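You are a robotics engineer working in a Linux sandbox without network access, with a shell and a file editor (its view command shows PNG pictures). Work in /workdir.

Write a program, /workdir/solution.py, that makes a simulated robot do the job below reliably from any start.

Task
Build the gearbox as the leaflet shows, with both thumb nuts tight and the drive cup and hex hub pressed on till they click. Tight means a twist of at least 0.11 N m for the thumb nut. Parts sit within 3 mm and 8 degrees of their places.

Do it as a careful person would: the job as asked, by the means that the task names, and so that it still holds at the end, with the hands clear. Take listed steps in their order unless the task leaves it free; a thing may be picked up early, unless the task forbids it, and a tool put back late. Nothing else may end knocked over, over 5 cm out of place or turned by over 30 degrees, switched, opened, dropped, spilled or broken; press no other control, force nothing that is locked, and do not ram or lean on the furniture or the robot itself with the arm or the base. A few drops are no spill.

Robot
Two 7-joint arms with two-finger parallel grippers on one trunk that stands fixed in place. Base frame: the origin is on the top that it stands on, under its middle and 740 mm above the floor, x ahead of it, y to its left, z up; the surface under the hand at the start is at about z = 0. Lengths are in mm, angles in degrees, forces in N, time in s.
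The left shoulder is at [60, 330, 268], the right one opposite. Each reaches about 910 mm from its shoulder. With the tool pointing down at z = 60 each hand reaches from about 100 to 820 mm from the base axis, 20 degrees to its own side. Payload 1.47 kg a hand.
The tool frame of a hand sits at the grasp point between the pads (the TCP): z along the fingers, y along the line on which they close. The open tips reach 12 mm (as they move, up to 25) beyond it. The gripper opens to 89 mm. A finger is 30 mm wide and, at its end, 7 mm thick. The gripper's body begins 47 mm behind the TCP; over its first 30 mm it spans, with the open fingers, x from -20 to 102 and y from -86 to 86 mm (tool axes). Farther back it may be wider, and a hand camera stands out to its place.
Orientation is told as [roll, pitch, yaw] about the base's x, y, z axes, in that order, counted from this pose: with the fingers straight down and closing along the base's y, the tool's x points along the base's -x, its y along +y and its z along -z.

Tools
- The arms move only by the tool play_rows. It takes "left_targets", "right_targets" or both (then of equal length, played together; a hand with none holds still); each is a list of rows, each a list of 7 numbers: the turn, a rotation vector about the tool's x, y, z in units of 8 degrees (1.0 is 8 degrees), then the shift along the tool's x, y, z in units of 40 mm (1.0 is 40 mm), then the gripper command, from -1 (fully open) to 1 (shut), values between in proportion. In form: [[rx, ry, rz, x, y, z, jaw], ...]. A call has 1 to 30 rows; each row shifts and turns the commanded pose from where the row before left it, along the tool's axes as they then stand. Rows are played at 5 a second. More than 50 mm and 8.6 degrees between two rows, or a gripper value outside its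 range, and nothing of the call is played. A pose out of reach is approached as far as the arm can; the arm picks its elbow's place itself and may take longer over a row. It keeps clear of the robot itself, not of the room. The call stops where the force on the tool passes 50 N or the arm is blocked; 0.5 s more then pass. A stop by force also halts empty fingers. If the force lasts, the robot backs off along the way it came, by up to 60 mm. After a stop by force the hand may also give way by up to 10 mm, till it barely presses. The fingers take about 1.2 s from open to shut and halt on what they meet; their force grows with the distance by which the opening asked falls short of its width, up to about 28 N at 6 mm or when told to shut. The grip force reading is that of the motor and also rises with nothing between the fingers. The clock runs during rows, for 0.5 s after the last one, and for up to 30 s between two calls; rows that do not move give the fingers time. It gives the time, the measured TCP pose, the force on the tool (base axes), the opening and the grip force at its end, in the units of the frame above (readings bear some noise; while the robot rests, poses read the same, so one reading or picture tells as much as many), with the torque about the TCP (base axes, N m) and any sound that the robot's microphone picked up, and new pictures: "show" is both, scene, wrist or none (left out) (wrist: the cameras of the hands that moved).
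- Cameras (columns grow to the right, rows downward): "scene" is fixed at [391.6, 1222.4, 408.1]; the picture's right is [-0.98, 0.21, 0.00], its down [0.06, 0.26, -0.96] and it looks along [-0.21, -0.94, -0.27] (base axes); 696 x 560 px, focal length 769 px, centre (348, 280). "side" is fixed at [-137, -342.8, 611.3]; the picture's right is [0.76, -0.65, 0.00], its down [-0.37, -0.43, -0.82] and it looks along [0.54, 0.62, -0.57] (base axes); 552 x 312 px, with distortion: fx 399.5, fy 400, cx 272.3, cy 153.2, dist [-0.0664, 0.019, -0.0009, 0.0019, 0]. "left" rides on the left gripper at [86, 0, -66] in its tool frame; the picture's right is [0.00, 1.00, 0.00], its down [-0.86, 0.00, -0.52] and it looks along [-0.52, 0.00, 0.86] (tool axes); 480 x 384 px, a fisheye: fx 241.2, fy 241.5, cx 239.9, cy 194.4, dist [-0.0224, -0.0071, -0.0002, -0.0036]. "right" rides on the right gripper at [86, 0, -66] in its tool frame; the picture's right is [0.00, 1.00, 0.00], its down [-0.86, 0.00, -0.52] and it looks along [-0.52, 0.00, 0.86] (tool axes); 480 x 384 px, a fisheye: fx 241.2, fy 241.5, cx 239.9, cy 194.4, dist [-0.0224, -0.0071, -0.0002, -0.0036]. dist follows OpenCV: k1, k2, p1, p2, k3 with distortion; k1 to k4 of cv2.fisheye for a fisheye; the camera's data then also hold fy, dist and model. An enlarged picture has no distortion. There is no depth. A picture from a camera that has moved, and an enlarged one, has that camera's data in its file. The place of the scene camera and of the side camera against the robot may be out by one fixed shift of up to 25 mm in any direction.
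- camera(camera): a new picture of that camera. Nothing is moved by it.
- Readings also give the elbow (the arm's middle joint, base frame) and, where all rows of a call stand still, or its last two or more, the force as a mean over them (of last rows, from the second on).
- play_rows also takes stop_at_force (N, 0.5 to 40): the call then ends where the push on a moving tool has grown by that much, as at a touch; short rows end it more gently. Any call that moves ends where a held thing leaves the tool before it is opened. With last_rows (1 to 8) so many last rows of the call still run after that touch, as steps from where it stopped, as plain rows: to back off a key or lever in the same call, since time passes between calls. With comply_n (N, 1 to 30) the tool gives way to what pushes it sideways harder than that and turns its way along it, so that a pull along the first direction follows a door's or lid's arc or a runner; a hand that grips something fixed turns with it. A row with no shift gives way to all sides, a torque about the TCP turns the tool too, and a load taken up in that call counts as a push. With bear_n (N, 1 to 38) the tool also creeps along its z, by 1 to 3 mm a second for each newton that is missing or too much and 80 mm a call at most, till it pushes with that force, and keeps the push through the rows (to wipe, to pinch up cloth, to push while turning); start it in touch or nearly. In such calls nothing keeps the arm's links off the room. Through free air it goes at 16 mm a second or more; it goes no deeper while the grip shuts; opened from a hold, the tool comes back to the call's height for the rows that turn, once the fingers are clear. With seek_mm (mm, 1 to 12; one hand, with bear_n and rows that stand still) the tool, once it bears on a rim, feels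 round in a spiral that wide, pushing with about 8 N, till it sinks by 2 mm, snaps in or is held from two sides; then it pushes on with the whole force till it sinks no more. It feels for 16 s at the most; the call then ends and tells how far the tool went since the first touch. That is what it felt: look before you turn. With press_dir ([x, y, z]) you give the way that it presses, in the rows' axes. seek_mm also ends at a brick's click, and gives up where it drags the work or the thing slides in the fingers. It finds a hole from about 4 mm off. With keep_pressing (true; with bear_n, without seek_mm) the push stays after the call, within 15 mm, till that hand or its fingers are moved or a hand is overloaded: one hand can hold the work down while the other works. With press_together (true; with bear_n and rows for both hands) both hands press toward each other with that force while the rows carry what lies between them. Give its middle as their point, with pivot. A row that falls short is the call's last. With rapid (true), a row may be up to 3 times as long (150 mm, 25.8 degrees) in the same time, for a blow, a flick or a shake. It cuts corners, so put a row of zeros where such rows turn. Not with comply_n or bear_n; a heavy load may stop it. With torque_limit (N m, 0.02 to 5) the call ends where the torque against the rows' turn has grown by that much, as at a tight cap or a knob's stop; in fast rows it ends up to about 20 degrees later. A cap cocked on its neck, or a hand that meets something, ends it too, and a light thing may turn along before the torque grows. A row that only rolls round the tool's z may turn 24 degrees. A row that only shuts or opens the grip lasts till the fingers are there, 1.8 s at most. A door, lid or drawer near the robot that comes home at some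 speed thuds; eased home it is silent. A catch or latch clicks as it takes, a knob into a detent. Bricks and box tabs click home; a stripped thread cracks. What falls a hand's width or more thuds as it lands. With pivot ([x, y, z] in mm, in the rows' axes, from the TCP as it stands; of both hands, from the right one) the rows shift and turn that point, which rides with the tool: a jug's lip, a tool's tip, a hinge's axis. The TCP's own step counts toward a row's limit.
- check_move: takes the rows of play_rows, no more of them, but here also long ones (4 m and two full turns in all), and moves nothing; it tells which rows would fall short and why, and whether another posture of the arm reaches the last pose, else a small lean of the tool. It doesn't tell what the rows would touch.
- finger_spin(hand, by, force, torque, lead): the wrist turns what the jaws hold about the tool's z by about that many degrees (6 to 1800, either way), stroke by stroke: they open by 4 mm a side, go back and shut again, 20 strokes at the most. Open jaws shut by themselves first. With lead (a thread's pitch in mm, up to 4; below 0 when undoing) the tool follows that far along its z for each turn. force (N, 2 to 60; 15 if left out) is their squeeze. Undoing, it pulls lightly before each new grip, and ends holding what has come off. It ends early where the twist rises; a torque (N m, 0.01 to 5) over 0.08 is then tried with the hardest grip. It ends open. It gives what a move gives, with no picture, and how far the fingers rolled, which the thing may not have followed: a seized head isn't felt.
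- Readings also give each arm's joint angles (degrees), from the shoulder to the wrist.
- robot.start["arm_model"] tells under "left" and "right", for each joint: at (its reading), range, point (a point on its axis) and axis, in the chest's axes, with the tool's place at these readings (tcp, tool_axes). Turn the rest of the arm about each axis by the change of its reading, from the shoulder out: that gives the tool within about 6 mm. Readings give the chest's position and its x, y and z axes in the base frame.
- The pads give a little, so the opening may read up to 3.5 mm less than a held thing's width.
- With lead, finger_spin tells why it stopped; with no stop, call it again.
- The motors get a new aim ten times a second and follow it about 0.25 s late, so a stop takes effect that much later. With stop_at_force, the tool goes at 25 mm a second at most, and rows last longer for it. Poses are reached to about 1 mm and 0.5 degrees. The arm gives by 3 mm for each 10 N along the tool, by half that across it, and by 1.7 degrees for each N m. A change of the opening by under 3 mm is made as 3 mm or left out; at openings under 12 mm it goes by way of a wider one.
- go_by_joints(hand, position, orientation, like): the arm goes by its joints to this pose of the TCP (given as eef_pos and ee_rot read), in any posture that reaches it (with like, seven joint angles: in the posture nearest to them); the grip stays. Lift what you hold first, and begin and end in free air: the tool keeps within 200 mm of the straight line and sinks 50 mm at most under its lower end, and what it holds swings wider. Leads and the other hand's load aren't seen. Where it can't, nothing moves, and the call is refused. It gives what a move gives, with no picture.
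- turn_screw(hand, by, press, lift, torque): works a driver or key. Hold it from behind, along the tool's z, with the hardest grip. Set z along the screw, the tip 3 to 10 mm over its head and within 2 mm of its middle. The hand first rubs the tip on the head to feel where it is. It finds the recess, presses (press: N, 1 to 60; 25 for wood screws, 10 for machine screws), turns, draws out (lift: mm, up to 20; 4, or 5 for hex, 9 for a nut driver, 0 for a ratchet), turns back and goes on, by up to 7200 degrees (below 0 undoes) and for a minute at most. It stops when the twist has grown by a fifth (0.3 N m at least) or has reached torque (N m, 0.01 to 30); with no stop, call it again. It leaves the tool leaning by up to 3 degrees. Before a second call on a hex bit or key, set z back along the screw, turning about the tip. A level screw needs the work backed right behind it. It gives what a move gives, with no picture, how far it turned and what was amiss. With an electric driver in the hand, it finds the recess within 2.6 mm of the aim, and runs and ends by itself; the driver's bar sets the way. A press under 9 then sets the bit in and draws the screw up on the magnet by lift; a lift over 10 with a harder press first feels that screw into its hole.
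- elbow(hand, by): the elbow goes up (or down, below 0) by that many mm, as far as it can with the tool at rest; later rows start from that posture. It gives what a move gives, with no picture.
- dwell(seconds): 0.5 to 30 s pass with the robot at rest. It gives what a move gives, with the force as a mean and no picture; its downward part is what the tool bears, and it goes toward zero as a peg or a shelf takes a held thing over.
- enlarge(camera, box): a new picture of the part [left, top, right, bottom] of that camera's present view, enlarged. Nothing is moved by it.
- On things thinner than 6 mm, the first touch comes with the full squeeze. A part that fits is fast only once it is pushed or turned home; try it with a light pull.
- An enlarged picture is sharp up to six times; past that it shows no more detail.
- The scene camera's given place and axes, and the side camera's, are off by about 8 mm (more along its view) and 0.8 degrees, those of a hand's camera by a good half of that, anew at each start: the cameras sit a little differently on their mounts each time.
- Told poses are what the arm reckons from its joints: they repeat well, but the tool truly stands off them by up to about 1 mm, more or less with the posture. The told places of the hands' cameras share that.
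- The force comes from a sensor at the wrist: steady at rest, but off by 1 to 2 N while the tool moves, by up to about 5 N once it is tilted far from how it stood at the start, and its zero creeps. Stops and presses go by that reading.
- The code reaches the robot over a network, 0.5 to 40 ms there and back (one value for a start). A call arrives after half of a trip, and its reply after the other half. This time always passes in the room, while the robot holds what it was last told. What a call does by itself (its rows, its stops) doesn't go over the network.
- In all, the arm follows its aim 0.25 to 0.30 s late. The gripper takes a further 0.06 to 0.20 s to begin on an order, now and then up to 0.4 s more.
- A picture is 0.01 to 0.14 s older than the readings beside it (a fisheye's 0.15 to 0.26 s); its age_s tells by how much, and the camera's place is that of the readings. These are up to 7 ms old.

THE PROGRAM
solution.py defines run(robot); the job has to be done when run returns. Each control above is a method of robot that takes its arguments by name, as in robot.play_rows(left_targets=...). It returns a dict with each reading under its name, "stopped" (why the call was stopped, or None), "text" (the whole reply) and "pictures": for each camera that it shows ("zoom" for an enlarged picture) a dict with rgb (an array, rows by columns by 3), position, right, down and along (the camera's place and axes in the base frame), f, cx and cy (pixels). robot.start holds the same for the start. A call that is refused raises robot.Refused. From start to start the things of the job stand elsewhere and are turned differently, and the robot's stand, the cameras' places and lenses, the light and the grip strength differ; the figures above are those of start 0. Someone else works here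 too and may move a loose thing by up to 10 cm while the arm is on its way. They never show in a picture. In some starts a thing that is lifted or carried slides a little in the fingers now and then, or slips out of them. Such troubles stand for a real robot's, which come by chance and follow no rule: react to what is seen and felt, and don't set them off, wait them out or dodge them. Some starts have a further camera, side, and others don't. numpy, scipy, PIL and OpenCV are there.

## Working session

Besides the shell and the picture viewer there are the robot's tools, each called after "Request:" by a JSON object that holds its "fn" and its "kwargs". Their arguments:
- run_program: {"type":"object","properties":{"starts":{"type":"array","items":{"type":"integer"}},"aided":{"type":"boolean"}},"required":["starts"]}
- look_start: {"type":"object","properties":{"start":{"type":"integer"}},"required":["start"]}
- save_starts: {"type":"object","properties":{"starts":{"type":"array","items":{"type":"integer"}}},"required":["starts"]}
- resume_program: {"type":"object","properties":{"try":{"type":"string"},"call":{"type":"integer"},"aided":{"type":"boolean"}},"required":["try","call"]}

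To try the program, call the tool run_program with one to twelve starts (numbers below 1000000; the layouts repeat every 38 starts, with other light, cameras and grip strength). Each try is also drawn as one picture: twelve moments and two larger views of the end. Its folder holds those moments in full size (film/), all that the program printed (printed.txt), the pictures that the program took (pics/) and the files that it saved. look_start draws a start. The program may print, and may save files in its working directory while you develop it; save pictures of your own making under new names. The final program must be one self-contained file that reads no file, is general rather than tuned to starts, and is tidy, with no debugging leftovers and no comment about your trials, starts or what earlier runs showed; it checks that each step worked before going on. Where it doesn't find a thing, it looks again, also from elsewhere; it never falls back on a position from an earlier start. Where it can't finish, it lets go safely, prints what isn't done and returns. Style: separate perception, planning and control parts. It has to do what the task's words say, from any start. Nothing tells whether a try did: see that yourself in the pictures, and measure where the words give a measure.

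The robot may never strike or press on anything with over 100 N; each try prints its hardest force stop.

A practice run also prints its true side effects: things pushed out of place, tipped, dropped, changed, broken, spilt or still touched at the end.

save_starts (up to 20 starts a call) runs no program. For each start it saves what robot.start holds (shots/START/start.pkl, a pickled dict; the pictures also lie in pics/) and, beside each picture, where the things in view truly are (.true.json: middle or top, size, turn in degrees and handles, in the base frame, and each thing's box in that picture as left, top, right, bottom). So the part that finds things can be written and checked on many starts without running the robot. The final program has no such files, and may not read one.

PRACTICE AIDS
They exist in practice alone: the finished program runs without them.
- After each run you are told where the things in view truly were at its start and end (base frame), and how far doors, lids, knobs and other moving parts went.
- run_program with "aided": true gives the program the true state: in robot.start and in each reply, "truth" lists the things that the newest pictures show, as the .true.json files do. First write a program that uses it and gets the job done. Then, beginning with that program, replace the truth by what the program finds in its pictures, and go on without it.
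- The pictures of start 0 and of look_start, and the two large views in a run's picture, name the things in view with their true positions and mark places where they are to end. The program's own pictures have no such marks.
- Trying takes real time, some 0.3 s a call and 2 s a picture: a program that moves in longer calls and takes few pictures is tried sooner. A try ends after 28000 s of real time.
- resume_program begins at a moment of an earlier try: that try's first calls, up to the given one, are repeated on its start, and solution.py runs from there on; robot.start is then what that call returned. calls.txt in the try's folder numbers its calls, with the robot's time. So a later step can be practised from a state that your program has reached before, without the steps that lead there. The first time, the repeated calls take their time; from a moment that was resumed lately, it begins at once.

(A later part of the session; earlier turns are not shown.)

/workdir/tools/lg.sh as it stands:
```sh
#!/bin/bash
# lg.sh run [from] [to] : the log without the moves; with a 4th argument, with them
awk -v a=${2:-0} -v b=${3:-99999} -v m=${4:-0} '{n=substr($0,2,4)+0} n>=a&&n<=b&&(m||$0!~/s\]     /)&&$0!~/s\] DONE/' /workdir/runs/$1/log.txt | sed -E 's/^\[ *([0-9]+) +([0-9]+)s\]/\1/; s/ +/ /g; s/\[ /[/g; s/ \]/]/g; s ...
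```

```bash
cd /workdir && cat src/40_plan.py
```

```text
# ======================================================================================
# Planning: holds, postures and routes
# ======================================================================================

LIFT = 75.0
MOST_TILT = 61.0
DROPS = (0.0, 5.0, 11.0)
CORNERS = (0, -12, 12)
NUT_GRIP_HEIGHT, NUT_OPENING = 56.0, 22.0
NO_POSES = np.empty((0, 4, 4))
SPINS = np.array([turn("z", angle) for angle in range(0, 360, 15)])


@dataclass(frozen=True, eq=False)
class Hold:
    """How a part lies in the hand: the tool's pose in the part's frame, and the width gripped."""
    tool: np.ndarray
    width: float
    cost: float = 0.0


@dataclass(eq=False)
class Posture:
    tool: np.ndarray
    joints: np.ndarray


@dataclass(eq=False)
class Stop:
    """Where a hand works on a part, with the posture above from which it comes down."""
    hand: str
    at: Posture
    above: Posture
    opening: float
    cost: float


@dataclass(eq=False)
class Transfer:
    thing: Thing
    hold: Hold
    take: Stop
    cost: float


@dataclass(eq=False)
class Tightening:
    """One hand holds the gearbox; the other rolls through an arc, starting at its stop."""
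    holder: Stop
    width: float
    spinner: Stop
    arc: float
    cost: float


def other_hand(hand):
    return HANDS[hand == HANDS[0]]


def pad_pose(width, tilt, corner, yaw=0.0):
    """The tool's pose when a point near the end of its pads lies at the origin."""
    return leaning(yaw, tilt) @ shift(-corner, 0, 4 - tip_reach(width))


@cache
def holds_of(kind):
    """The ways to grip a part firmly, without a finger or the hand's body running into it."""
    holds = []
    tilts = range(-165, 181, 15) if kind.round else range(-60, 61, 15)
    for section, tilt, corner in itertools.product(kind.sections, tilts, CORNERS):
        axis = upright_line((section.x, 0), section.foot, section.top, 0.25)[:, :3]
        for (rank, height), yaw in itertools.product(enumerate(section.heights), section.yaws):
            tool = shift(section.x, 0, height) @ pad_pose(section.width, tilt, corner, yaw)
            x, _, z = apply(inverse(tool), axis).T
            within = tip_reach(section.width) - z
            touch = 0.25 * np.sum((np.abs(x) <= PAD_HALF_WIDTH) & (within >= 0) & (within <= PAD_LENGTH))
            if touch >= 3.5:
                on_edge = corner != 0 and abs(wrap(tilt, 180)) < 30
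                holds.append(Hold(tool, section.width, section.cost + 0.25 * rank + on_edge + 2 / touch))
    if kind in (CUP, HUB, NUT, BEARING):
        length = kind.shape.hull[:, 2].max()
        holds += [Hold(shift(z=length / 2) @ turn("y", 90) @ pad_pose(length, tilt, corner, yaw), length, 1.5)
                  for tilt, corner, yaw in itertools.product(range(-60, 31, 15), CORNERS, (90, 270))]
    return [hold for hold in holds
            if (kind.plain.gap(hand_balls(hold.width).at(hold.tool).centres) - hand_balls(hold.width).radii).min() > -0.7]


def turns_of(kind, where, step=12):
    """The poses that a part at this pose cannot be told from, as far as gripping it goes.

    Of a part that lies or leans, they are so many spins apart; by default the fingers close on the level.
    """
    if not kind.round:
        return where[None]
    axis = where[:3, 2]
    if abs(axis[2]) > 0.98:
        level = np.diag([1.0, np.sign(axis[2]), np.sign(axis[2])])
        return pose(where[:3, 3], turn_onto(level[2], axis) @ level) @ SPINS
    across = unit(np.cross(UP, axis))
    return pose(where[:3, 3], np.column_stack([np.cross(across, axis), across, axis])) @ SPINS[::step]


def slid(way, length):
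    """Shifts at close steps along a straight way."""
    return np.array([pose(each * way) for each in np.linspace(0, length, int(length / 3) + 2)])


def leans_of(tools):
    return np.degrees(np.arccos(np.clip(-tools[:, 2, 2], -1, 1)))


def lean_cost(leans):
    return (leans / 45) ** 2 + np.clip((leans - 5) / 25, 0, 0.4)


def ranked_holds(kind, starts, goals):
    """The holds with which the tool stays upright enough at both ends, each with its least cost."""
    ranked = []
    for hold in holds_of(kind):
        leans = np.array([leans_of(poses @ hold.tool).min(initial=180) for poses in (starts, goals)])
        if leans.max() <= MOST_TILT:
            ranked.append((hold.cost + lean_cost(leans).sum(), hold))
    return sorted(ranked, key=lambda entry: entry[0])


def leeway(balls, obstacles, most=12):
    """For each placing of the balls: how many margins they keep from the top and each obstacle."""
    gaps = [balls.centres[..., 2]]
    for obstacle in obstacles:
        gaps.append(obstacle.gap(balls.centres, balls.radii + most * balls.margins))
    return np.array([((gap - balls.radii) / balls.margins).min(axis=-1) for gap in gaps])


def crowding(leeways):
    """The cost of coming this near to things; infinite where a margin is not kept."""
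    return np.where(leeways.min(axis=0) >= 1, np.sum(1 / np.clip(leeways, 1, 12) - 1 / 12, axis=0), np.inf)


def effort(joints, goal):
    return float(np.abs((goal - joints) * (1, 1, 1, 1, 0.6, 0.6, 0.4)).max()) / 150


def cheapest(options):
    return min(options, key=lambda option: option.cost, default=None)


class Planner:
    """Finds postures and routes that keep the arms clear of the bench's things and of each other."""

    def __init__(self, arms, bench):
        self.arms, self.bench = arms, bench
        self.shunned = {hand: [] for hand in HANDS}
        self.hands = list(HANDS)

    # ---- the room ----

    def fixtures(self):
        return self.bench.furniture() + self.bench.unknown() + [arm.kinematics.stand for arm in self.arms.values()]

    def obstacles(self, hand, without=None):
        """What is in this hand's way once the other is parked."""
        other = other_hand(hand)
        parked = self.parking(other)
        return (self.fixtures() + self.bench.loose(without)
                + [self.arms[other].kinematics.body(parked.joints, parked.tool, OPEN)])

    def arm_leeway(self, hand, joints, balls, obstacles):
        """The leeway of the forearm, and that of the hand's balls from their own upper arm."""
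        kinematics = self.arms[hand].kinematics
        upper, fore = kinematics.links(joints)
        apart = np.linalg.norm(balls.centres[:, :, None] - upper.centres[:, None], axis=3)
        own = (apart - LINK_RADIUS - balls.radii[:, None]).min(axis=(1, 2)) / 5
        return np.vstack([leeway(fore, [each for each in obstacles if each is not kinematics.stand]), own])

    def postures(self, hand, tools, balls, obstacles, seeds=None):
        """The joint angles for these tool poses, and their costs."""
        kinematics = self.arms[hand].kinematics
        joints, solved = kinematics.solve(tools, seeds)
        placed = balls.at(tools)
        cost = (crowding(leeway(placed, obstacles)) + crowding(self.arm_leeway(hand, joints, placed, obstacles))
                + 8 / (np.abs(kinematics.slack(joints)) + 10) + np.maximum(20 - np.abs(joints[:, 5]), 0) / 10
                + np.minimum(np.abs(joints[:, 2]) / 5, 2)
                + np.maximum(np.abs(joints[:, 0]) - 65, 0) / 10)
        for tool in self.shunned[hand]:
            cost += 3.0 * (np.abs(tools - tool)[:, :3] < (0.4, 0.4, 0.4, 25)).all(axis=(1, 2))
        return joints, np.where(solved, cost, np.inf)

    def shun(self, hand, posture):
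        """Makes later plans avoid a posture at which something went wrong."""
        self.shunned[hand].append(posture.tool)

    def parking(self, hand):
        """A posture high up and to the arm's own side, where it is out of the other's way."""
        shoulder = self.arms[hand].kinematics.shoulder
        tools = np.array([shift(*shoulder[:2], 350) @ turn("z", bearing * np.sign(shoulder[1])) @ shift(330) @ leaning(180)
                          for bearing in (60, 40, 20, 0, -15)])
        joints, cost = self.postures(hand, tools, hand_balls(OPEN), self.fixtures())
        best = np.argmax(np.r_[np.isfinite(cost[:-1]), True])
        return Posture(tools[best], joints[best])

    # ---- looking ----

    def overview(self, hand):
        """A posture from which the camera sees the bench in front of its arm, up to the leaflets."""
        kinematics = self.arms[hand].kinematics
        side = np.sign(kinematics.shoulder[1])
        kit = self.bench.heart(self.bench.base)[1] * side if self.bench.base else 290
        tool = shift(400, side * np.clip(kit, 60, 290), 370) @ leaning(180)
        return Posture(tool, kinematics.solve(tool[None])[0][0])

    def base_distance(self, hand):
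        return distance(self.bench.base.pose[:2, 3], self.arms[hand].kinematics.shoulder[:2])

    def search_targets(self, near):
        """Points at which to look for a missing part, each with the distance to look from."""
        low, high = self.bench.span or (-300, 300)
        ys = np.linspace(low + 40, high - 40, int(max(high - low, 0) / 260) + 2)
        grid = [np.array([x, y, 0.0]) for x in (140, 400) for y in ys]
        if near is None:
            return [(point, reach) for reach in (400, 330, 440) for point in grid]
        grid.sort(key=lambda point: distance(point, near))
        return [(near * (1, 1, 0), reach) for reach in (290, 230, 400)] + [(point, reach) for reach in (400, 330) for point in grid]

    def lookout(self, hands, target, reach, earlier=()):
        """A hand and a posture from which its camera sees the target, unlike the earlier eyes."""
        options = []
        for hand in hands:
            arm, obstacles = self.arms[hand], self.obstacles(hand)
            yaws, leans = np.array(list(itertools.product(range(0, 360, 20), (0, -20, 18)))).T
            back = pose(-apply(arm.mount, (0, 0, reach)))
            tools = np.array([pose(target) @ leaning(yaw, lean) @ back for yaw, lean in zip(yaws, leans)])
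            joints, costs = self.postures(hand, tools, arm.balls(), obstacles)
            screens = self.bench.furniture() + [each.kinematics.stand for each in self.arms.values()] + obstacles[-1:]
            for k in np.flatnonzero(np.isfinite(costs)):
                eye = (tools[k] @ arm.mount)[:3, 3]
                novelty = min([angle_between(eye - target, other - target) for other in earlier] + [50])
                cost = costs[k] + abs(leans[k]) / 30 + effort(arm.joints, joints[k]) - novelty / 10
                if not in_the_way(screens, eye, target[None])[0]:
                    options.append((cost, hand, Posture(tools[k], joints[k])))
        for _, hand, posture in sorted(options, key=lambda option: option[0])[:6]:
            if self.route(hand, posture, self.obstacles(hand)):
                return hand, posture
        return None, None

    def vantage(self, stop, aside=0.0):
        """A posture near the one above a stop, from which the camera sees the place past the load."""
        above = stop.above.tool
        back = pose(above[:3, 2] * (1, 1, 0) * LIFT / above[2, 2] * (above[2, 0] < -0.3))
        tools = np.array([back @ above @ shift(0, side) for side in (aside, -aside)])
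        joints, cost = self.postures(stop.hand, tools, self.arms[stop.hand].balls(), self.obstacles(stop.hand),
                                     [stop.above.joints] * 2)
        best = cost.argmin()
        return Posture(tools[best], joints[best]) if np.isfinite(cost[best]) else stop.above

    # ---- taking and leaving parts ----

    def stops(self, hand, tools, width, opening, obstacles):
        """Those of these tool poses that the hand can come straight down to."""
        balls = hand_balls(opening, width)
        tools = tools[leans_of(tools) <= MOST_TILT]
        for lift in (0, 7, 16, 30, 50):
            if len(tools):
                tools = tools[leeway(balls.at(shift(z=lift) @ tools), obstacles).min(axis=0) >= 1]
        if not len(tools):
            return []
        raised = shift(z=LIFT) @ tools
        joints, cost = self.postures(hand, tools, balls, obstacles)
        above, cost_above = self.postures(hand, raised, balls, obstacles, joints)
        cost += 0.3 * cost_above + lean_cost(leans_of(tools)) + 2 * np.maximum(-tools[:, 2, 0] - 0.5, 0)
        return [Stop(hand, Posture(tools[k], joints[k]), Posture(raised[k], above[k]), opening, cost[k])
                for k in np.flatnonzero(np.isfinite(cost) & (np.abs(above - joints) < (70, 40, 70, 40, 40, 40, 40)).all(axis=1))]

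    def takes(self, hand, thing, hold):
        """The stops at which the hand gets this hold, with nothing else between its fingers."""
        tools, obstacles = turns_of(thing.kind, thing.pose, 1) @ hold.tool, self.obstacles(hand)
        tools = tools[leeway(hand_balls(hold.width).at(tools), self.bench.loose(thing)).min(axis=0) >= 0.5]
        return (self.stops(hand, tools, hold.width, hold.width + 12, obstacles)
                or [replace(stop, cost=stop.cost + 0.5)
                    for stop in self.stops(hand, tools, hold.width, hold.width + 7, obstacles)])

    def leaves(self, hand, hold, goals, without=None):
        return self.stops(hand, goals @ hold.tool, hold.width, max(hold.width + 7, 16), self.obstacles(hand, without))

    def nearest(self, stops):
        """The best of these stops, counting the way there."""
        return min(stops, default=None, key=lambda stop: stop.cost + effort(self.arms[stop.hand].joints, stop.above.joints))

    def transfer(self, thing, goals):
        """The best way to take a thing such that the same hand can leave it at one of these poses."""
        options, enough = [], np.inf
        for least, hold in ranked_holds(self.bench.model(thing.kind), turns_of(thing.kind, thing.pose), goals):
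            if least > enough:
                break
            for hand in self.hands:
                takes = self.takes(hand, thing, hold)
                leaves = self.leaves(hand, hold, goals, thing) if takes else []
                for take in takes if leaves else ():
                    onward = min(leave.cost + effort(take.above.joints, leave.above.joints) for leave in leaves)
                    cost = hold.cost + take.cost + effort(self.arms[hand].joints, take.above.joints) + onward
                    options.append(Transfer(thing, hold, take, cost))
                    enough = min(enough, max(least + 0.3, cost - 3.0))
        return cheapest(options)

    def way_to(self, goals, things):
        """How to take one of these things toward these poses, in one go or by way of a rest, if at all."""
        base = self.bench.base.pose[:3, 3]
        things = sorted(things, key=lambda thing: distance(thing.pose[:3, 3], base))
        transfers = itertools.chain(
            (self.transfer(thing, goals) for thing in things),
            (self.transfer(thing, rests) for thing in things
             for rests in self.stages(self.bench.model(thing.kind), goals, thing)))
        return next(filter(None, transfers), None)

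    def shove(self, thing):
        """A stop beside a thing, and the push from there that slides it into the open, if there is one."""
        kind, around = self.bench.model(thing.kind), self.fixtures() + self.bench.loose(thing)
        body = Balls(apply(thing.pose, kind.flesh[::len(kind.flesh) // 300 + 1]), 0.0, 1.0)
        slides = []
        for way, length in itertools.product(np.c_[polygon(18, 1.0), np.zeros(18)], (30, 55, 85)):
            rooms = leeway(body.at(slid(way, length)), around, 40)[1:].min(axis=0)
            if rooms.min() > min(rooms[0], 2) - 2 and rooms[-1] > rooms[0] + 4:
                slides.append((length / 8 - min(rooms[-1], 35), way, length))
        for (_, way, length), hand in itertools.product(sorted(slides, key=lambda slide: slide[0]), self.hands):
            for stop in sorted(self.behind(hand, thing, way), key=lambda stop: stop.cost):
                tools = slid(way, length + 6) @ stop.at.tool
                _, costs = self.postures(hand, tools, hand_balls(0), self.obstacles(hand, thing),
                                         [stop.at.joints] * len(tools))
                if np.isfinite(costs).all():
                    return stop, pose((length + 6) * way)
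        return None, None

    def behind(self, hand, thing, way):
        """The stops from which shut fingers can push a thing this way."""
        kind, tools = self.bench.model(thing.kind), []
        low = np.r_[self.bench.heart(thing)[:2], apply(thing.pose, kind.flesh)[:, 2].min() + 8]
        for yaw, (tilt, corner), side in itertools.product(range(0, 360, 90), ((0, 0), (-30, 12), (30, -12)), (0, -7, 7)):
            centred = pose(low + side * np.cross(UP, way)) @ pad_pose(0, tilt, corner, heading(way) + yaw)
            backed = slid(-way, kind.shape.size + 45) @ centred
            clear = leeway(hand_balls(0).at(backed), [Obstacle(kind.plain, thing.pose, 3.0)])[1] >= 1
            tools += list(backed[clear][:1])
        return self.stops(hand, np.array(tools).reshape(-1, 4, 4), 0, 0, self.obstacles(hand))

    def way_down(self, hand, load, goals):
        """Where to set a load down on its way to these poses."""
        stages = self.stages(load.model, goals)
        if load.kind is BASE:
            stages = itertools.chain([goals], stages)
        if stop := next(filter(None, (self.nearest(self.leaves(hand, load.hold, rests)) for rests in stages)), None):
            return stop
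        raise Failed(f"there is no room to set the {load.kind.name} down")

    def stages(self, kind, goals, thing=None):
        """Sets of poses in which to set a part down on its way to the goals; the better sets come first."""
        tilts = sorted(tilt for tilt in kind.rests if not thing or tilt < tilt_of(thing.pose) + 30)
        rests = [self.rests(kind, tilt, thing) for tilt in tilts]
        for poses in itertools.chain((self.handy(kind, each, goals, thing) for each in rests), rests):
            yield from (shift(z=drop) @ poses for drop in DROPS if len(poses))

    def handy(self, kind, rests, goals, thing):
        """Those of these resting poses from which one grip brings a part to one of the goals."""
        poses = []
        for (_, hold), hand in itertools.product(ranked_holds(kind, rests, goals), self.hands):
            if len(poses) < 12 and self.leaves(hand, hold, goals, thing):
                stops = self.stops(hand, rests @ hold.tool, hold.width, hold.width + 12, self.obstacles(hand, thing))
                poses += [turns_of(kind, stop.at.tool @ inverse(hold.tool))
                          for stop in sorted(stops, key=lambda stop: stop.cost)[:6]]
        return np.vstack(poses + [NO_POSES])

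    def pressing(self, seat):
        """The stop at which shut fingertips stand on a cap that is pressed home."""
        top = self.bench.base.pose @ seat.pose(CAP_PRESSED + seat.kind.shape.hull[:, 2].max())
        tools = pose(top[:3, 3]) @ SPINS @ leaning(0) @ shift(z=-tip_reach(0))
        stop = self.nearest([stop for hand in HANDS
                             for stop in self.stops(hand, tools, 0, 0, self.obstacles(hand, self.bench.base))])
        if not stop:
            raise Failed(f"neither hand can press on the {seat.name}")
        return stop

    def seat_goals(self, seat):
        return turns_of(seat.kind, self.bench.base.pose @ seat.pose(seat.enough + 1))

    def free_spots(self, without=None):
        """Points of the bench that both hands reach, and how much room there is round each."""
        spots = np.array([(x, y, 0.0) for x in range(160, 480, 20) for y in range(-300, 301, 20)])
        away = np.array([np.linalg.norm((spots - arm.kinematics.shoulder)[:, :2], axis=1) for arm in self.arms.values()])
        spots = spots[(away.min(axis=0) > 250) & (away.max(axis=0) < 660)]
        room = np.min([each.gap(spots + 5 * UP, np.inf) for each in self.fixtures() + self.bench.loose(without)], axis=0)
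        return spots, room

    def rests(self, kind, tilt, without=None):
        """Poses at a few roomy spots in which a part can be set down at this tilt."""
        spots, room = self.free_spots(without)
        worth = np.minimum(room, kind.shape.size + 70) - np.abs(spots[:, 1]) / 10
        worth[room < kind.shape.size + 8] = -np.inf
        goals = []
        for _ in range(3):
            spot = spots[worth.argmax()]
            if np.isfinite(worth.max()):
                yaws = range(0, 360, 30) if tilt % 180 or not kind.round else (0,)
                goals += [turns_of(kind, kind.resting(tilt, yaw, spot)) for yaw in yaws]
            worth[np.linalg.norm(spots - spot, axis=1) < 70] = -np.inf
        return np.vstack(goals + [NO_POSES])

    # ---- the thumb nuts ----

    def tightening(self, seat, base, built):
        """How to hold the gearbox at this pose by its other end, and turn the nut of this seat."""
        far = next(other for other in NUTS if other is not seat)
        height, width = (NUT_SEATED + 9, 17.3) if far in built else (NUT_SEATED + 6, 4.9)
        grips = np.array([base @ far.pose(height) @ spin @ pad_pose(width, tilt, -12)
                          for spin in SPINS for tilt in (-60, -50, -35)])
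        shut = Stack([(BASE.shape, np.zeros(3), True)]
                     + [(other.kind.plain, other.pose()[:3, 3], True) for other in GEARS + [LID]])
        room = self.fixtures() + self.bench.loose(self.bench.base)
        options = []
        for spinner in HANDS:
            circle = self.circle(spinner, pose((base @ seat.pose(NUT_GRIP_HEIGHT))[:3, 3]), room)
            if circle:
                holders = self.stops(other_hand(spinner), grips, width, width + 14, room + [Obstacle(shut, base)])
                for holder in sorted(holders, key=lambda stop: stop.cost)[:24]:
                    options += self.free_arc(circle, holder, width)
        for option in sorted(options, key=lambda option: option.cost)[:12]:
            hand, around = option.spinner.hand, room + [Obstacle(shut, base), self.body_at(option.holder)]
            if self.route(hand, option.spinner.above, around, self.parking(hand)):
                return option
        return None

    def body_at(self, stop):
        return self.arms[stop.hand].kinematics.body(stop.at.joints, stop.at.tool, stop.opening)

    def circle(self, hand, centre, obstacles):
        """The stops round a nut, in the order of tightening, over the range of the last joint."""
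        tools = np.array([centre @ pad_pose(NUT_OPENING, 0, 0, yaw) for yaw in range(0, 360, 12)])
        stops = [stop for stop in self.stops(hand, tools, NUT_OPENING, NUT_OPENING, obstacles) if abs(stop.at.joints[6]) < 160]
        return sorted(stops, key=lambda stop: stop.at.joints[6] * self.arms[hand].kinematics.sense)

    def free_arc(self, circle, holder, width):
        """The longest run of stops in the circle that keeps clear of the holding arm, if any will do."""
        hand, other = circle[0].hand, [self.body_at(holder)]
        free = np.ones(len(circle), bool)
        for postures in zip(*((stop.at, stop.above) for stop in circle)):
            balls = hand_balls(NUT_OPENING).at(np.array([posture.tool for posture in postures]))
            joints = np.array([posture.joints for posture in postures])
            free &= np.vstack([leeway(balls, other), self.arm_leeway(hand, joints, balls, other)]).min(axis=0) >= 1
        rolls = np.array([stop.at.joints[6] for stop in circle])[free]
        runs = np.split(np.flatnonzero(free), np.flatnonzero(np.abs(np.diff(rolls)) > 13) + 1)
        run = max(runs, key=len)
        run = run[max(0, len(run) - 23) // 2:][:23]
        if len(run) < 10:
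            return []
        first = circle[run[0]]
        return [Tightening(holder, width, first, 12.0 * (len(run) - 1), holder.cost + first.cost + 60 / len(run))]

    def can_tighten(self, base):
        return all(self.tightening(seat, base, NUTS[:k]) for k, seat in enumerate(NUTS))

    def better_places(self):
        """A few free poses for the base at which both hands can work on both nuts."""
        spots, _ = self.free_spots()
        poses = np.array([pose(spot) @ spin for spot in spots for spin in SPINS[:12:2]])
        inner = Balls(np.array([(x, 0, 5.0) for x, _ in LOBES]), np.array(LOBES)[:, 1], None).at(poses)
        room = np.min([(each.gap(inner.centres, 90) - inner.radii).min(axis=1)
                       for each in self.fixtures() + self.bench.loose(self.bench.base)], axis=0)
        worth = np.minimum(room, 35) - np.abs(poses[:, 1, 3]) / 8 - np.abs(poses[:, 0, 3] - 300) / 10
        roomy = (poses[k] for k in np.argsort(-worth)[:60] if room[k] > 12)
        places = list(itertools.islice(filter(self.can_tighten, roomy), 3))
        if not places:
            raise Failed("there is no free place for the base that both hands reach")
        return np.array(places + [place @ SPINS[12] for place in places])

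    # ---- routes ----

    def route(self, hand, goal, obstacles=None, start=None):
        """Postures through which the arm can swing to the goal with what it holds, if there are any.

        From a given start, only the plain routes are tried.
        """
        arm, plain = self.arms[hand], start is not None
        start = start or Posture(arm.tool, arm.joints)
        obstacles = obstacles or self.fixtures() + self.bench.loose() + [self.arms[other_hand(hand)].body()]
        ends = self.route_leeway(hand, np.array([start.joints, goal.joints]), obstacles).min(axis=1)
        ends = np.where(ends > 1, 0.7 * ends, 1.3 * np.minimum(ends, 0) - 1)

        @cache
        def room(a, b):
            least = self.route_leeway(hand, between(a.joints, b.joints), obstacles).min(axis=1)
            return least[least < ends].min(initial=np.inf)

        first, last = self.raised(hand, start), self.raised(hand, goal)
        middles = self.waypoints(hand, start.joints, goal.joints)
        routes = ([[]] + [[via] for via in first + last] + [list(vias) for vias in zip(first, last)]
                  + [[via] for via in middles] + [[a, via, b] for a, b in zip(first, last) for via in middles])
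        detours = ([a, via, b] for via in self.detours(hand, start.joints, goal.joints, obstacles)
                   for a, b in ((start, goal), (first[0], last[0])))
        for wanted, tried in ((3, routes[:10]), (1, routes[:10] if plain else itertools.chain(routes, detours))):
            for vias in tried:
                if all(room(a, b) >= wanted for a, b in itertools.pairwise([start, *vias, goal])):
                    return [via for via in vias if via is not start and via is not goal] + [goal]
        return None

    def route_leeway(self, hand, joints, obstacles):
        arm = self.arms[hand]
        balls = arm.balls().at(arm.kinematics.forward(joints)[0])
        balls = Balls(balls.centres, balls.radii, np.maximum(balls.margins, 3))
        return np.vstack([leeway(balls, obstacles), self.arm_leeway(hand, joints, balls, obstacles)])

    def raised(self, hand, posture):
        """Postures higher up than this one, the higher ones also nearer to the middle of the reach."""
        kinematics = self.arms[hand].kinematics
        outward = (posture.tool[:3, 3] - kinematics.shoulder) * (1, 1, 0)
        back = unit(outward) * np.clip(400 - np.linalg.norm(outward), -80, 80)
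        tools = np.array([pose(share * back + lift * UP) @ posture.tool for share, lift in ((0, 50), (0.5, 110), (1, 200))])
        joints, solved = kinematics.solve(tools, [posture.joints] * len(tools))
        return [Posture(tools[k], joints[k]) if solved[k] else posture for k in range(len(tools))]

    def waypoints(self, hand, start, goal):
        """Upright postures over the bench through which to go round things."""
        kinematics = self.arms[hand].kinematics
        tools = np.array([shift(*kinematics.shoulder[:2], height) @ turn("z", bearing) @ shift(radius) @ leaning(180)
                          for radius, height in ((400, 200), (330, 330))
                          for bearing in ((start[0] + goal[0]) / 2 * kinematics.sense, 0)])
        upright, _ = kinematics.solve(tools)
        joints = np.vstack([np.c_[upright[:, :6], np.full(len(upright), roll)] for roll in (goal[6], start[6], 0)])
        return [Posture(*each) for each in zip(kinematics.forward(joints)[0], joints)]

    def detours(self, hand, start, goal, obstacles):
        """Roomy postures scattered round the way from one posture to another."""
        kinematics, random = self.arms[hand].kinematics, np.random.default_rng(0)
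        joints = start + random.random((400, 1)) * (goal - start) + random.normal(size=(400, 7)) * (25, 15, 5, 15, 5, 15, 60)
        joints = joints[kinematics.slack(joints) > 0]
        joints = joints[self.route_leeway(hand, joints, obstacles).min(axis=0) > 3][:50]
        yield from (Posture(*each) for each in zip(kinematics.forward(joints)[0], joints))


def between(start, goal):
    """Joint angles at close steps from one posture to another."""
    steps = np.abs((goal - start) / (1.5, 1.5, 1.5, 1.5, 3, 3, 6)).max()
    return np.linspace(start, goal, int(steps) + 2)
```

```bash
cd /workdir && ls runs | tail -5; tools/lg.sh 023_start38 262 356 1
```

```text
021_start6
022_start6
022_start8
023_start38
023_start47
262 play_ l 1 [292.1 297.2 77.4] [0.0 0.1 -36.3] w 18.0 F [0.1 -0.1 -0.2] Tz 0.01 4s 
263 play_ l 10 {'torque_limit': 0.1} [291.4 297.9 77.4] [-0.1 -0.1 107.5] w 18.0 F [-0.7 3.0 -0.3] Tz 0.03 18s 
264 play_ l 1 [291.9 297.0 77.7] [-0.2 -0.1 107.9] w 21.6 F [-0.2 -0.5 -0.3] Tz 0.01 6s 
265 play_ l 5 [291.0 297.4 78.4] [0.2 -0.1 136.7] w 21.6 F [-0.2 -0.5 -0.6] Tz 0.01 12s 
266 play_ l 8 [291.4 297.6 78.2] [0.0 -0.1 -36.1] w 21.6 F [0.2 -0.3 -0.6] Tz 0.01 18s 
267 play_ l 1 [291.3 297.6 78.1] [0.0 0.0 -36.1] w 21.6 F [-0.2 -0.5 -0.2] Tz 0.0 5s 
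268 play_ l 1 [291.3 297.6 78.1] [0.0 0.0 -36.1] w 18.0 F [0.2 -0.4 -0.1] Tz 0.01 8s 
269 play_ l 10 {'torque_limit': 0.1} [291.9 297.9 77.6] [0.1 -0.3 107.4] w 18.0 F [-1.7 2.9 0.5] Tz 0.01 23s 
270 play_ l 1 [291.9 297.9 77.6] [0.0 0.2 107.9] w 22.0 F [-0.1 -0.1 -0.3] Tz 0.0 8s 
271 play_ l 5 [291.5 296.6 77.9] [0.2 -0.3 136.5] w 22.0 F [-0.3 -0.4 -0.3] Tz 0.01 12s 
272 play_ l 8 [291.3 297.2 78.2] [-0.3 0.2 -35.5] w 22.0 F [-0.1 -0.3 -0.5] Tz 0.01 12s 
273 play_ l 1 [291.9 297.5 78.] [0.1 0.0 -36.7] w 22.0 F [0.0 -0.3 -0.2] Tz 0.01 4s 
274 play_ l 1 [291.9 297.5 78.] [0.1 0.0 -36.7] w 17.6 F [0.3 -0.3 -0.1] Tz 0.02 6s 
275 play_ l 10 {'torque_limit': 0.1} [291.6 297.3 77.6] [-0.4 -0.4 107.2] w 17.6 F [-0.4 4.4 0.] Tz 0.03 20s 
276 play_ l 1 [291.7 297.3 77.5] [0.1 -0.3 107.7] w 21.6 F [0.0 -0.2 -0.1] Tz 0.01 9s 
277 play_ l 5 [292.0 297.1 78.3] [-0.2 0.1 136.8] w 21.6 F [-0.3 -0.3 -0.4] Tz 0.01 11s 
278 play_ l 8 [291.2 296.7 78.5] [0.3 -0.1 -36.] w 21.6 F [-0.1 -0.2 -0.2] Tz 0.01 17s 
279 play_ l 1 [292.5 297.5 77.4] [-0.2 0.1 -36.1] w 21.6 F [-0.3 -0.3 -0.5] Tz 0.01 5s 
280 play_ l 1 [292.5 297.5 77.4] [-0.2 0.1 -36.1] w 17.2 F [-0.4 -0.3 0.2] Tz 0.0 7s 
281 play_ l 10 {'torque_limit': 0.1} [292.2 298.7 76.9] [0.1 0.1 107.5] w 17.2 F [-0.6 3.1 0.1] Tz 0.02 21s 
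282 play_ l 1 [291.8 297.2 78.] [0.1 0.2 108.] w 21.6 F [-0.1 -0.3 -0.4] Tz 0.01 5s 
283 play_ l 4 [292.0 297.8 77.6] [0.1 0.0 135.8] w 21.6 F [-0.2 -0.1 -0.2] Tz 0.01 7s 
284 play_ l 8 [291.7 298.2 77.7] [0.0 0.1 -36.1] w 21.6 F [-0.5 -0.2 -0.4] Tz 0.01 15s 
285 play_ l 1 [292.2 297.4 77.7] [0.0 0.1 -36.4] w 21.6 F [-0.4 -0.2 -0.3] Tz 0.01 4s 
286 play_ l 1 [292.2 297.5 77.6] [0.0 0.1 -35.9] w 17.6 F [-0.3 0.0 -0.3] Tz 0.03 10s 
287 play_ l 10 {'torque_limit': 0.1} [292.1 297.9 77.2] [-0.3 -0.3 107.7] w 17.6 F [0.1 3.2 -0.2] Tz 0.07 20s 
288 play_ l 1 [291.2 297.5 77.2] [-0.1 0.1 107.8] w 21.6 F [-0.4 -0.3 -0.5] Tz 0.01 4s 
289 play_ l 5 [292.2 297.4 78.5] [-0.1 0.1 135.9] w 21.6 F [-0.1 -0.1 -0.6] Tz 0.02 6s 
290 play_ l 8 [292.3 297.2 78.5] [0.0 0.1 -35.8] w 21.6 F [0.2 -0.4 -0.3] Tz 0.02 7s 
291 play_ l 1 [292.3 297.1 77.4] [0.0 0.1 -35.9] w 21.6 F [-0.4 -0.3 -0.5] Tz 0.02 2s 
292 play_ l 1 [292.3 297.2 77.4] [0.0 0.1 -36.4] w 18.0 F [-0.1 0.3 -0.3] Tz 0.02 4s 
293 play_ l 10 {'torque_limit': 0.1} [292.1 297.2 77.3] [0.0 0.1 -60.9] w 17.2 F [-0.8 -0.8 -0.1] Tz -0.03 6s stopped in row 3 (left hand): the torque grew by the amount 
294 dwell l [292.2 297.2 77.3] [0.0 0.1 -60.9] w 17.2 F [-1.2 -0.5 -0.4] Tz -0.02 4s 
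295 play_ l 9 {'torque_limit': 0.1} [292.3 297.2 77.3] [0.0 0.1 -63.] w 17.2 F [-0.9 -0.3 0.3] Tz -0.01 4s stopped in row 2 (left hand): the torque grew by the amount ask
296 dwell l [292.3 297.3 77.3] [0.0 0.1 -63.1] w 17.2 F [-0.8 -0.3 0.1] Tz -0.02 3s 
297 play_ l 9 {'torque_limit': 0.1} [292.4 297.3 77.3] [0.0 0.2 -65.8] w 17.2 F [-1.2 -1.0 0.3] Tz -0.05 3s stopped in row 2 (left hand): the torque grew by the amount as
298 dwell l [292.5 297.4 77.3] [0.0 0.1 -65.8] w 17.2 F [-1.2 -0.9 -0.4] Tz -0.03 3s 
299 play_ l 8 {'torque_limit': 0.1} [292.6 297.5 77.3] [0.0 0.2 -68.8] w 17.2 F [-1.3 -1.0 0.1] Tz -0.07 3s stopped in row 2 (left hand): the torque grew by the amount as
300 dwell l [292.8 297.9 77.3] [0.0 0.2 -68.7] w 17.2 F [-1.2 -0.4 -0.1] Tz -0.03 3s 
301 play_ l 8 {'torque_limit': 0.1} [293.0 298.1 77.3] [0.0 0.2 -70.9] w 17.2 F [-0.9 -0.4 -0.2] Tz -0.09 4s stopped in row 2 (left hand): the torque grew by the amount a
302 dwell l [293.1 298.2 77.3] [0.0 0.2 -70.8] w 17.2 F [-1.3 -0.3 0.1] Tz -0.05 3s 
303 play_ l 8 {'torque_limit': 0.1} [293.3 298.3 77.2] [0.1 0.2 -73.5] w 17.2 F [-0.6 -0.4 -0.5] Tz -0.09 4s stopped in row 2 (left hand): the torque grew by the amount a
304 dwell l [293.3 298.3 77.2] [0.1 0.2 -73.4] w 17.2 F [-1.1 0.3 0.] Tz -0.03 3s 
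305 play_ l 8 {'torque_limit': 0.1} [293.2 298.2 77.3] [0.1 0.2 -76.6] w 17.6 F [-1.4 -0.6 0.5] Tz -0.13 3s stopped in row 2 (left hand): the torque grew by the amount as
306 dwell l [293.3 298.3 77.3] [0.1 0.2 -76.6] w 17.6 F [-1.0 -0.5 0.1] Tz -0.06 4s 
307 play_ l 8 {'torque_limit': 0.1} [293.6 298.3 77.3] [0.1 0.2 -79.5] w 17.6 F [-1.2 -0.6 0.2] Tz -0.1 3s stopped in row 2 (left hand): the torque grew by the amount ask
308 dwell l [293.6 298.4 77.3] [0.1 0.2 -79.4] w 17.6 F [-1.2 -0.3 -0.2] Tz -0.06 3s 
309 play_ l 8 {'torque_limit': 0.1} [294.0 298.7 77.1] [0.2 0.2 -82.4] w 17.6 F [-0.9 0.2 -0.1] Tz -0.13 4s stopped in row 2 (left hand): the torque grew by the amount as
310 dwell l [293.9 298.7 77.1] [0.1 0.2 -82.4] w 17.6 F [-0.4 -0.7 -0.2] Tz -0.01 3s 
311 play_ l 8 {'torque_limit': 0.1} [294.1 298.8 77.1] [0.2 0.2 -85.4] w 17.6 F [-1.5 -1.0 0.7] Tz -0.13 3s stopped in row 2 (left hand): the torque grew by the amount as
312 dwell l [294.2 299.0 77.1] [0.1 0.2 -85.4] w 17.6 F [-1.7 -0.5 -0.1] Tz -0.11 3s 
313 play_ l 8 {'torque_limit': 0.1} [295.0 299.2 77.] [0.2 0.2 -90.1] w 17.6 F [-1.3 -0.2 0.4] Tz -0.09 4s stopped in row 2 (left hand): the torque grew by the amount ask
314 dwell l [295.1 299.3 77.] [0.2 0.2 -90.1] w 17.6 F [-1.4 0.1 0.4] Tz -0.08 4s 
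315 play_ l 7 {'torque_limit': 0.1} [295.7 299.4 77.1] [0.3 0.2 -93.4] w 17.6 F [-0.8 0.4 -0.2] Tz -0.11 3s stopped in row 2 (left hand): the torque grew by the amount as
316 dwell l [295.7 299.4 77.1] [0.3 0.2 -93.4] w 17.6 F [-0.1 -0.2 -0.1] Tz -0.02 3s 
317 play_ l 7 {'torque_limit': 0.1} [296.0 299.7 77.1] [0.3 0.3 -94.6] w 17.6 F [-0.6 0.1 -0.3] Tz -0.03 3s stopped in row 2 (left hand): the torque grew by the amount as
318 dwell l [295.9 299.7 77.1] [0.3 0.3 -94.7] w 17.6 F [-1.0 -0.3 0.] Tz -0.06 5s 
319 play_ l 7 {'torque_limit': 0.1} [296.0 300.2 77.1] [0.3 0.3 -97.5] w 17.2 F [-0.5 0.0 -0.3] Tz -0.07 4s stopped in row 2 (left hand): the torque grew by the amount as
320 dwell l [296.0 300.3 77.1] [0.4 0.3 -97.5] w 17.2 F [-0.4 0.4 -0.2] Tz -0.02 3s 
321 play_ l 7 {'torque_limit': 0.1} [296.2 300.3 77.1] [0.4 0.3 -99.1] w 17.6 F [-0.4 -1.0 -0.4] Tz -0.07 3s stopped in row 2 (left hand): the torque grew by the amount a
322 dwell l [296.3 300.3 77.1] [0.4 0.3 -99.1] w 17.6 F [-0.9 -0.7 -0.5] Tz -0.05 4s 
323 play_ l 7 {'torque_limit': 0.1} [296.6 300.2 77.3] [0.5 0.3 -101.8] w 17.6 F [-0.7 0.0 0.] Tz -0.03 4s stopped in row 2 (left hand): the torque grew by the amount ask
324 dwell l [296.8 300.3 77.3] [0.5 0.3 -101.8] w 17.6 F [-0.9 0.1 -0.2] Tz -0.03 3s 
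325 play_ l 7 {'torque_limit': 0.1} [297.6 300.5 77.3] [0.5 0.4 -104.2] w 17.6 F [-1.0 0.2 -0.2] Tz -0.05 3s stopped in row 2 (left hand): the torque grew by the amount a
326 dwell l [297.7 300.5 77.3] [0.5 0.4 -104.3] w 17.6 F [-1.0 0.1 -0.2] Tz -0.04 4s 
327 play_ l 7 {'torque_limit': 0.1} [298.0 300.7 77.3] [0.6 0.4 -107.7] w 18.0 F [-1.1 0.2 -0.2] Tz -0.07 4s stopped in row 2 (left hand): the torque grew by the amount a
328 dwell l [298.2 300.8 77.3] [0.6 0.4 -107.7] w 18.0 F [-1.4 0.1 -0.4] Tz -0.08 4s 
329 play_ l 7 {'torque_limit': 0.1} [298.6 300.4 77.3] [0.6 0.4 -111.7] w 17.6 F [-1.3 -1.2 0.7] Tz -0.12 4s stopped in row 2 (left hand): the torque grew by the amount a
330 dwell l [298.8 300.5 77.3] [0.6 0.4 -111.7] w 17.6 F [-1.7 -0.9 0.] Tz -0.08 3s 
331 play_ l 6 {'torque_limit': 0.1} [299.3 300.9 77.4] [0.7 0.4 -115.9] w 17.6 F [-1.3 -0.1 0.8] Tz -0.12 3s stopped in row 2 (left hand): the torque grew by the amount a
332 dwell l [299.3 301.0 77.4] [0.6 0.4 -115.9] w 17.6 F [-1.4 0.2 0.] Tz -0.08 3s 
333 play_ l 6 {'torque_limit': 0.1} [299.8 301.1 77.4] [0.6 0.5 -119.6] w 17.6 F [-1.1 -0.5 0.1] Tz -0.1 3s stopped in row 2 (left hand): the torque grew by the amount as
334 dwell l [299.8 301.1 77.4] [0.6 0.4 -119.6] w 17.6 F [-1.5 -0.9 -0.2] Tz -0.08 4s 
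335 play_ l 6 {'torque_limit': 0.1} [300.6 301.1 77.5] [0.7 0.5 -123.2] w 17.6 F [-1.0 -0.2 -0.4] Tz -0.1 4s stopped in row 2 (left hand): the torque grew by the amount a
336 dwell l [300.7 301.2 77.5] [0.7 0.5 -123.2] w 17.6 F [-1.6 -0.3 -0.3] Tz -0.09 5s 
337 play_ l 6 {'torque_limit': 0.1} [300.8 301.2 77.6] [0.7 0.5 -127.6] w 17.6 F [-0.7 -0.1 -0.3] Tz -0.12 5s stopped in row 2 (left hand): the torque grew by the amount 
338 dwell l [300.5 301.2 77.6] [0.7 0.5 -127.3] w 17.6 F [-1.9 -0.2 0.1] Tz -0.09 5s 
339 play_ l 6 {'torque_limit': 0.1} [301.0 301.2 77.6] [0.7 0.5 -132.1] w 17.2 F [-1.5 -0.6 0.6] Tz -0.13 4s stopped in row 2 (left hand): the torque grew by the amount a
340 dwell l [301.1 301.3 77.6] [0.7 0.5 -132.1] w 17.2 F [-1.8 0.2 0.1] Tz -0.09 4s 
341 play_ l 6 {'torque_limit': 0.1} [301.9 301.1 77.6] [0.7 0.6 -135.4] w 17.6 F [-1.3 -0.4 0.] Tz -0.1 3s stopped in row 2 (left hand): the torque grew by the amount ask
342 dwell l [302.0 301.2 77.6] [0.7 0.6 -135.4] w 17.6 F [-1.6 -0.3 -0.4] Tz -0.04 4s 
343 play_ l 5 {'torque_limit': 0.1} [303.0 300.9 77.4] [0.7 0.6 -137.1] w 17.6 F [-1.4 -0.4 0.1] Tz -0.11 3s stopped in row 2 (left hand): the torque grew by the amount a
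344 dwell l [302.8 300.9 77.4] [0.7 0.6 -137.2] w 17.6 F [-0.8 -0.3 -0.3] Tz 0.0 4s 
345 play_ l 5 {'torque_limit': 0.1} [303.1 300.9 77.4] [0.7 0.6 -139.2] w 17.6 F [-0.8 -0.4 0.] Tz -0.02 3s stopped in row 2 (left hand): the torque grew by the amount as
346 dwell l [303.1 301.0 77.4] [0.7 0.7 -139.2] w 17.6 F [-1.1 -0.3 -0.4] Tz -0.03 4s 
347 play_ l 5 {'torque_limit': 0.1} [303.7 301.2 77.5] [0.7 0.7 -141.8] w 17.6 F [-0.7 0.2 -0.2] Tz -0.07 3s stopped in row 2 (left hand): the torque grew by the amount a
348 dwell l [303.6 301.1 77.5] [0.7 0.6 -141.6] w 17.6 F [-1.0 0.2 -0.4] Tz -0.02 3s 
349 play_ l 5 {'torque_limit': 0.1} [304.2 301.1 77.4] [0.7 0.7 -143.] w 17.6 F [-1.1 -0.2 0.4] Tz -0.04 4s stopped in row 2 (left hand): the torque grew by the amount as
350 dwell l [304.0 301.1 77.4] [0.7 0.6 -142.9] w 17.6 F [-0.8 0.1 -0.1] Tz -0.05 4s 
351 play_ l 5 {'torque_limit': 0.1} [304.3 301.1 77.4] [0.6 0.6 -144.3] w 17.6 F [-0.7 0.0 0.3] Tz -0.06 4s stopped in row 2 (left hand): the torque grew by the amount as
352 dwell l [304.2 301.1 77.4] [0.6 0.7 -144.4] w 17.6 F [-1.1 0.1 0.] Tz -0.04 4s 
353 play_ l 5 {'torque_limit': 0.1} [304.7 300.6 77.4] [0.5 0.7 -147.8] w 17.6 F [-1.3 -2.6 0.5] Tz -0.14 3s stopped in row 2 (left hand): the torque grew by the amount a
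354 dwell l [304.6 300.6 77.4] [0.5 0.7 -147.6] w 17.6 F [-1.5 -2.9 0.] Tz -0.07 3s 
355 play_ l 5 {'torque_limit': 0.1} [305.1 300.7 77.3] [0.5 0.9 -153.4] w 17.2 F [-1.1 -0.4 0.4] Tz -0.13 3s stopped in row 2 (left hand): the torque grew by the amount a
356 dwell l [305.0 300.7 77.3] [0.4 0.8 -153.3] w 17.2 F [-1.9 -0.4 0.4] Tz -0.09 3s 
```

```bash
cd /workdir && ls runs/023_start38 | head -20; ls runs/018* | head; tail -c 1500 runs/023_start38/printed.txt; sed -n '290,300p' runs/023_start38/calls.txt | cut -c1-220; tools/lg.sh 023_start38 205 262 1 | cut -c1-150
```

```text
calls.txt
film
film.png
log.txt
ov
pics
pk
printed.txt
solution.py
calls.txt
film
film.png
log.txt
pics
pics.pkl
printed.txt
solution.py
1799s 506 calls; 6 troubles; take the hands away: the right arm fell short Not done: tighten the IN thumb nut; fit the OUT thumb nut; tighten the OUT thumb nut; fit the IN bearing in th
290 401.1 s play_rows
291 401.8 s play_rows
292 402.9 s play_rows
293 403.9 s play_rows
294 404.9 s dwell
295 405.8 s play_rows
296 406.8 s dwell
297 407.5 s play_rows
298 408.5 s dwell
299 409.3 s play_rows
300 410.3 s dwell
205 play_ l 17 {'saf': 5} [122.6 132.5 29.6] [-0.3 -14.8 164.9] w 29.6 F [-0.4 0.1 0.1] Tz 0.0 4s 
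206 play_ l 1 [122.6 132.5 29.5] [-0.3 -14.8 164.9] w 18.0 F [-0.4 -0.2 -0.1] Tz -0.02 2s 
207 play_ l 6 [122.9 132.3 104.6] [-0.3 -14.8 164.9] w 18.0 F [-0.4 -0.1 -0.3] Tz -0.01 3s 
208 go_by l [294.4 293.5 157.1] [-0.1 -15.1 119.8] w 18.0 F [-0.2 -0.2 -0.3] Tz -0.02 4s 
210 load thumb nut 0.85 raw/used [-1.7 -0.0 1.2] [-0.3 -0.1 -0.2] 0.4
211 measure base l 0.56 [304.3 239.7 0.6] t0.2 h-77.0 moved [0.3 0.2 0.5]
212 play_ l 16 {'saf': 3.0} [294.0 293.1 87.2] [-0.1 -14.6 119.9] w 18.0 F [-0.3 -0.1 0.] Tz -0.01 6s 
213 play_ l 6 {'saf': 3.0} [293.8 293.2 81.6] [-0.1 -14.6 119.8] w 18.0 F [-0.4 -0.1 -0.3] Tz -0.01 3s stopped in row 5 (left hand): FORCE; the c 
214 play_ l 3 {'saf': 4.5} [293.8 293.1 77.2] [-0.1 -14.5 119.8] w 18.0 F [-0.6 0.1 -0.9] Tz -0.01 4s 
214 lower IN thumb nut True foot 47.9
215 play_ l 1 [294.1 293.1 77.9] [-0.1 -14.5 119.8] w 24.8 F [-0.1 -0.2 0.1] Tz -0.01 3s 
216 play_ l 6 [294.0 292.8 153.] [-0.1 -14.5 119.8] w 24.8 F [-0.3 0.0 -0.1] Tz -0.01 2s 
217 measure base l 0.56 [304.9 239.5 0.4] t0.4 h-77.3 moved [0.6 -0.2 -0.1]
218 seated IN thumb nut 47.34 0.66 [0.1 -0.2 47.3] t0.4
218 STEP tighten the IN thumb nut
219 play_ r 1 [389.5 -329.8 350.3] [0.1 0.1 179.9] w 19.6 F [0.2 -0.1 0.3] Tz 0.01 2s 
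220 go_by l [224.8 615.8 350.] [0.1 -0.2 -120.] w 24.8 F [-0.1 0.1 -0.3] Tz 0.0 3s 
222 go_by r [321.4 174.7 147.9] [-0.6 35.3 -32.4] w 19.6 F [-0.4 0.1 -0.7] Tz 0.02 3s 
224 measure base r 0.58 [303.3 240.0 0.2] t0.2 h-77.0 moved [-1.6 0.5 -0.3]
224 close_on the gearbox right [319.6 174.4 72.8] lean 35 cost 1.8
225 play_ r 17 {'saf': 5} [319.1 173.6 73.3] [-0.1 35.1 -32.3] w 19.6 F [-0.6 -0.1 -0.8] Tz 0.0 5s 
226 play_ r 1 [319.7 174.3 73.2] [0.4 34.8 -31.9] w 4.8 F [-1.2 -0.3 -0.5] Tz 0.01 4s 
227 play_ l 1 [224.8 615.8 349.9] [0.0 -0.2 -120.1] w 22.0 F [-0.2 0.0 -0.2] Tz 0.01 4s 
228 go_by l [291.8 297.9 152.3] [0.3 0.1 -36.2] w 22.0 F [-0.1 0.2 0.] Tz 0.01 15s 
230 measure base l 0.63 [304.5 239.1 -0.1] t0.3 h-77.6 moved [1.2 -0.9 -0.3]
230 close_on the thumb nut left [291.6 297.4 77.4] lean 0 cost 0.7
231 play_ l 17 {'saf': 5} [291.4 297.1 76.7] [0.2 0.1 -36.2] w 22.0 F [0.0 -0.4 -0.1] Tz 0.01 17s 
232 play_ l 1 [291.0 297.5 77.6] [0.2 0.1 -36.2] w 18.0 F [-0.3 0.1 0.1] Tz 0.0 4s 
233 play_ l 10 {'torque_limit': 0.1} [291.8 297.8 76.9] [0.0 -0.1 107.7] w 18.0 F [-0.2 4.1 0.] Tz 0.02 17s 
234 play_ l 1 [291.9 297.1 76.9] [0.0 -0.1 108.] w 22.0 F [-0.4 0.0 -0.2] Tz 0.0 5s 
235 play_ l 5 [291.9 297.9 79.1] [0.2 0.3 136.5] w 22.0 F [0.0 0.2 0.1] Tz 0.0 5s 
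236 play_ l 8 [291.4 297.5 78.9] [-0.1 0.1 -35.7] w 22.0 F [-0.2 -0.4 0.] Tz 0.0 10s 
237 play_ l 1 [291.8 297.4 76.7] [-0.1 0.0 -36.4] w 22.0 F [-0.4 -0.1 -0.2] Tz 0.0 3s 
238 play_ l 1 [291.8 297.4 76.6] [0.2 -0.1 -36.4] w 18.0 F [-0.6 0.2 -0.3] Tz 0.0 4s 
239 play_ l 10 {'torque_limit': 0.1} [291.8 298.2 76.3] [0.0 -0.1 107.2] w 18.0 F [-0.6 2.8 -0.1] Tz 0.03 18s 
240 play_ l 1 [292.0 297.3 77.4] [-0.1 0.4 107.6] w 22.0 F [-0.3 -0.5 0.] Tz 0.0 5s 
241 play_ l 5 [291.4 297.6 77.6] [-0.1 -0.1 136.] w 22.0 F [-0.2 -0.2 -0.2] Tz 0.0 6s 
242 play_ l 8 [291.4 297.7 77.7] [0.1 0.2 -35.7] w 22.0 F [0.2 -0.3 0.2] Tz 0.01 7s 
243 play_ l 1 [291.4 297.7 77.7] [0.1 0.2 -36.] w 22.0 F [0.0 -0.4 0.] Tz 0.0 3s 
244 play_ l 1 [291.4 297.8 77.7] [0.1 0.2 -36.5] w 18.0 F [0.0 0.0 -0.2] Tz 0.01 5s 
245 play_ l 10 {'torque_limit': 0.1} [291.7 298.1 77.3] [-0.1 0.0 107.5] w 18.0 F [-0.5 0.9 -0.2] Tz 0.0 14s 
246 play_ l 1 [292.3 297.4 77.4] [-0.1 0.0 107.6] w 22.0 F [0.1 -0.2 -0.3] Tz 0.0 3s 
247 play_ l 5 [291.1 297.8 78.4] [-0.1 -0.1 136.3] w 22.0 F [-0.1 -0.5 0.1] Tz 0.01 7s 
248 play_ l 8 [291.1 297.8 78.4] [0.0 0.0 -35.6] w 22.0 F [-0.1 -0.2 0.3] Tz 0.01 8s 
249 play_ l 1 [291.3 296.7 77.3] [0.0 0.0 -36.3] w 22.0 F [-0.2 -0.4 0.1] Tz 0.01 3s 
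250 play_ l 1 [291.4 296.8 77.3] [0.0 0.0 -36.3] w 17.6 F [0.2 0.2 0.] Tz 0.01 6s 
251 play_ l 10 {'torque_limit': 0.1} [291.1 297.7 77.3] [-0.1 -0.3 107.5] w 17.6 F [-0.7 3.8 0.1] Tz 0.02 17s 
252 play_ l 1 [291.5 296.8 77.4] [-0.2 0.2 108.] w 21.6 F [-0.2 -0.5 -0.1] Tz 0.01 3s 
253 play_ l 5 [292.0 297.8 78.7] [0.1 -0.4 136.3] w 21.6 F [-0.2 -0.5 -0.1] Tz 0.0 4s 
254 play_ l 8 [291.3 297.8 78.9] [0.1 0.4 -35.9] w 21.6 F [-0.2 -0.6 -0.2] Tz 0.0 7s 
255 play_ l 1 [291.8 297.7 77.3] [-0.2 -0.1 -36.] w 21.6 F [-0.1 -0.5 0.1] Tz 0.0 2s 
256 play_ l 1 [291.7 297.7 77.2] [-0.2 -0.1 -36.] w 17.6 F [-0.4 -0.4 -0.2] Tz 0.0 4s 
257 play_ l 10 {'torque_limit': 0.1} [291.8 298.1 76.8] [0.1 -0.2 107.5] w 17.6 F [-0.9 3.6 0.1] Tz 0.02 14s 
258 play_ l 1 [292.1 296.8 76.8] [0.0 0.2 107.6] w 21.6 F [-0.3 -0.3 -0.3] Tz 0.01 3s 
259 play_ l 5 [291.7 298.1 78.5] [-0.1 -0.1 137.] w 21.6 F [0.0 -0.4 -0.2] Tz 0.0 6s 
260 play_ l 8 [291.7 298.2 78.4] [0.0 0.1 -35.6] w 21.6 F [-0.2 -0.4 0.2] Tz 0.02 8s 
261 play_ l 1 [292.1 297.1 77.3] [0.0 0.1 -36.3] w 21.6 F [0.0 -0.2 -0.4] Tz 0.01 2s 
262 play_ l 1 [292.1 297.2 77.4] [0.0 0.1 -36.3] w 18.0 F [0.1 -0.1 -0.2] Tz 0.01 4s 
```

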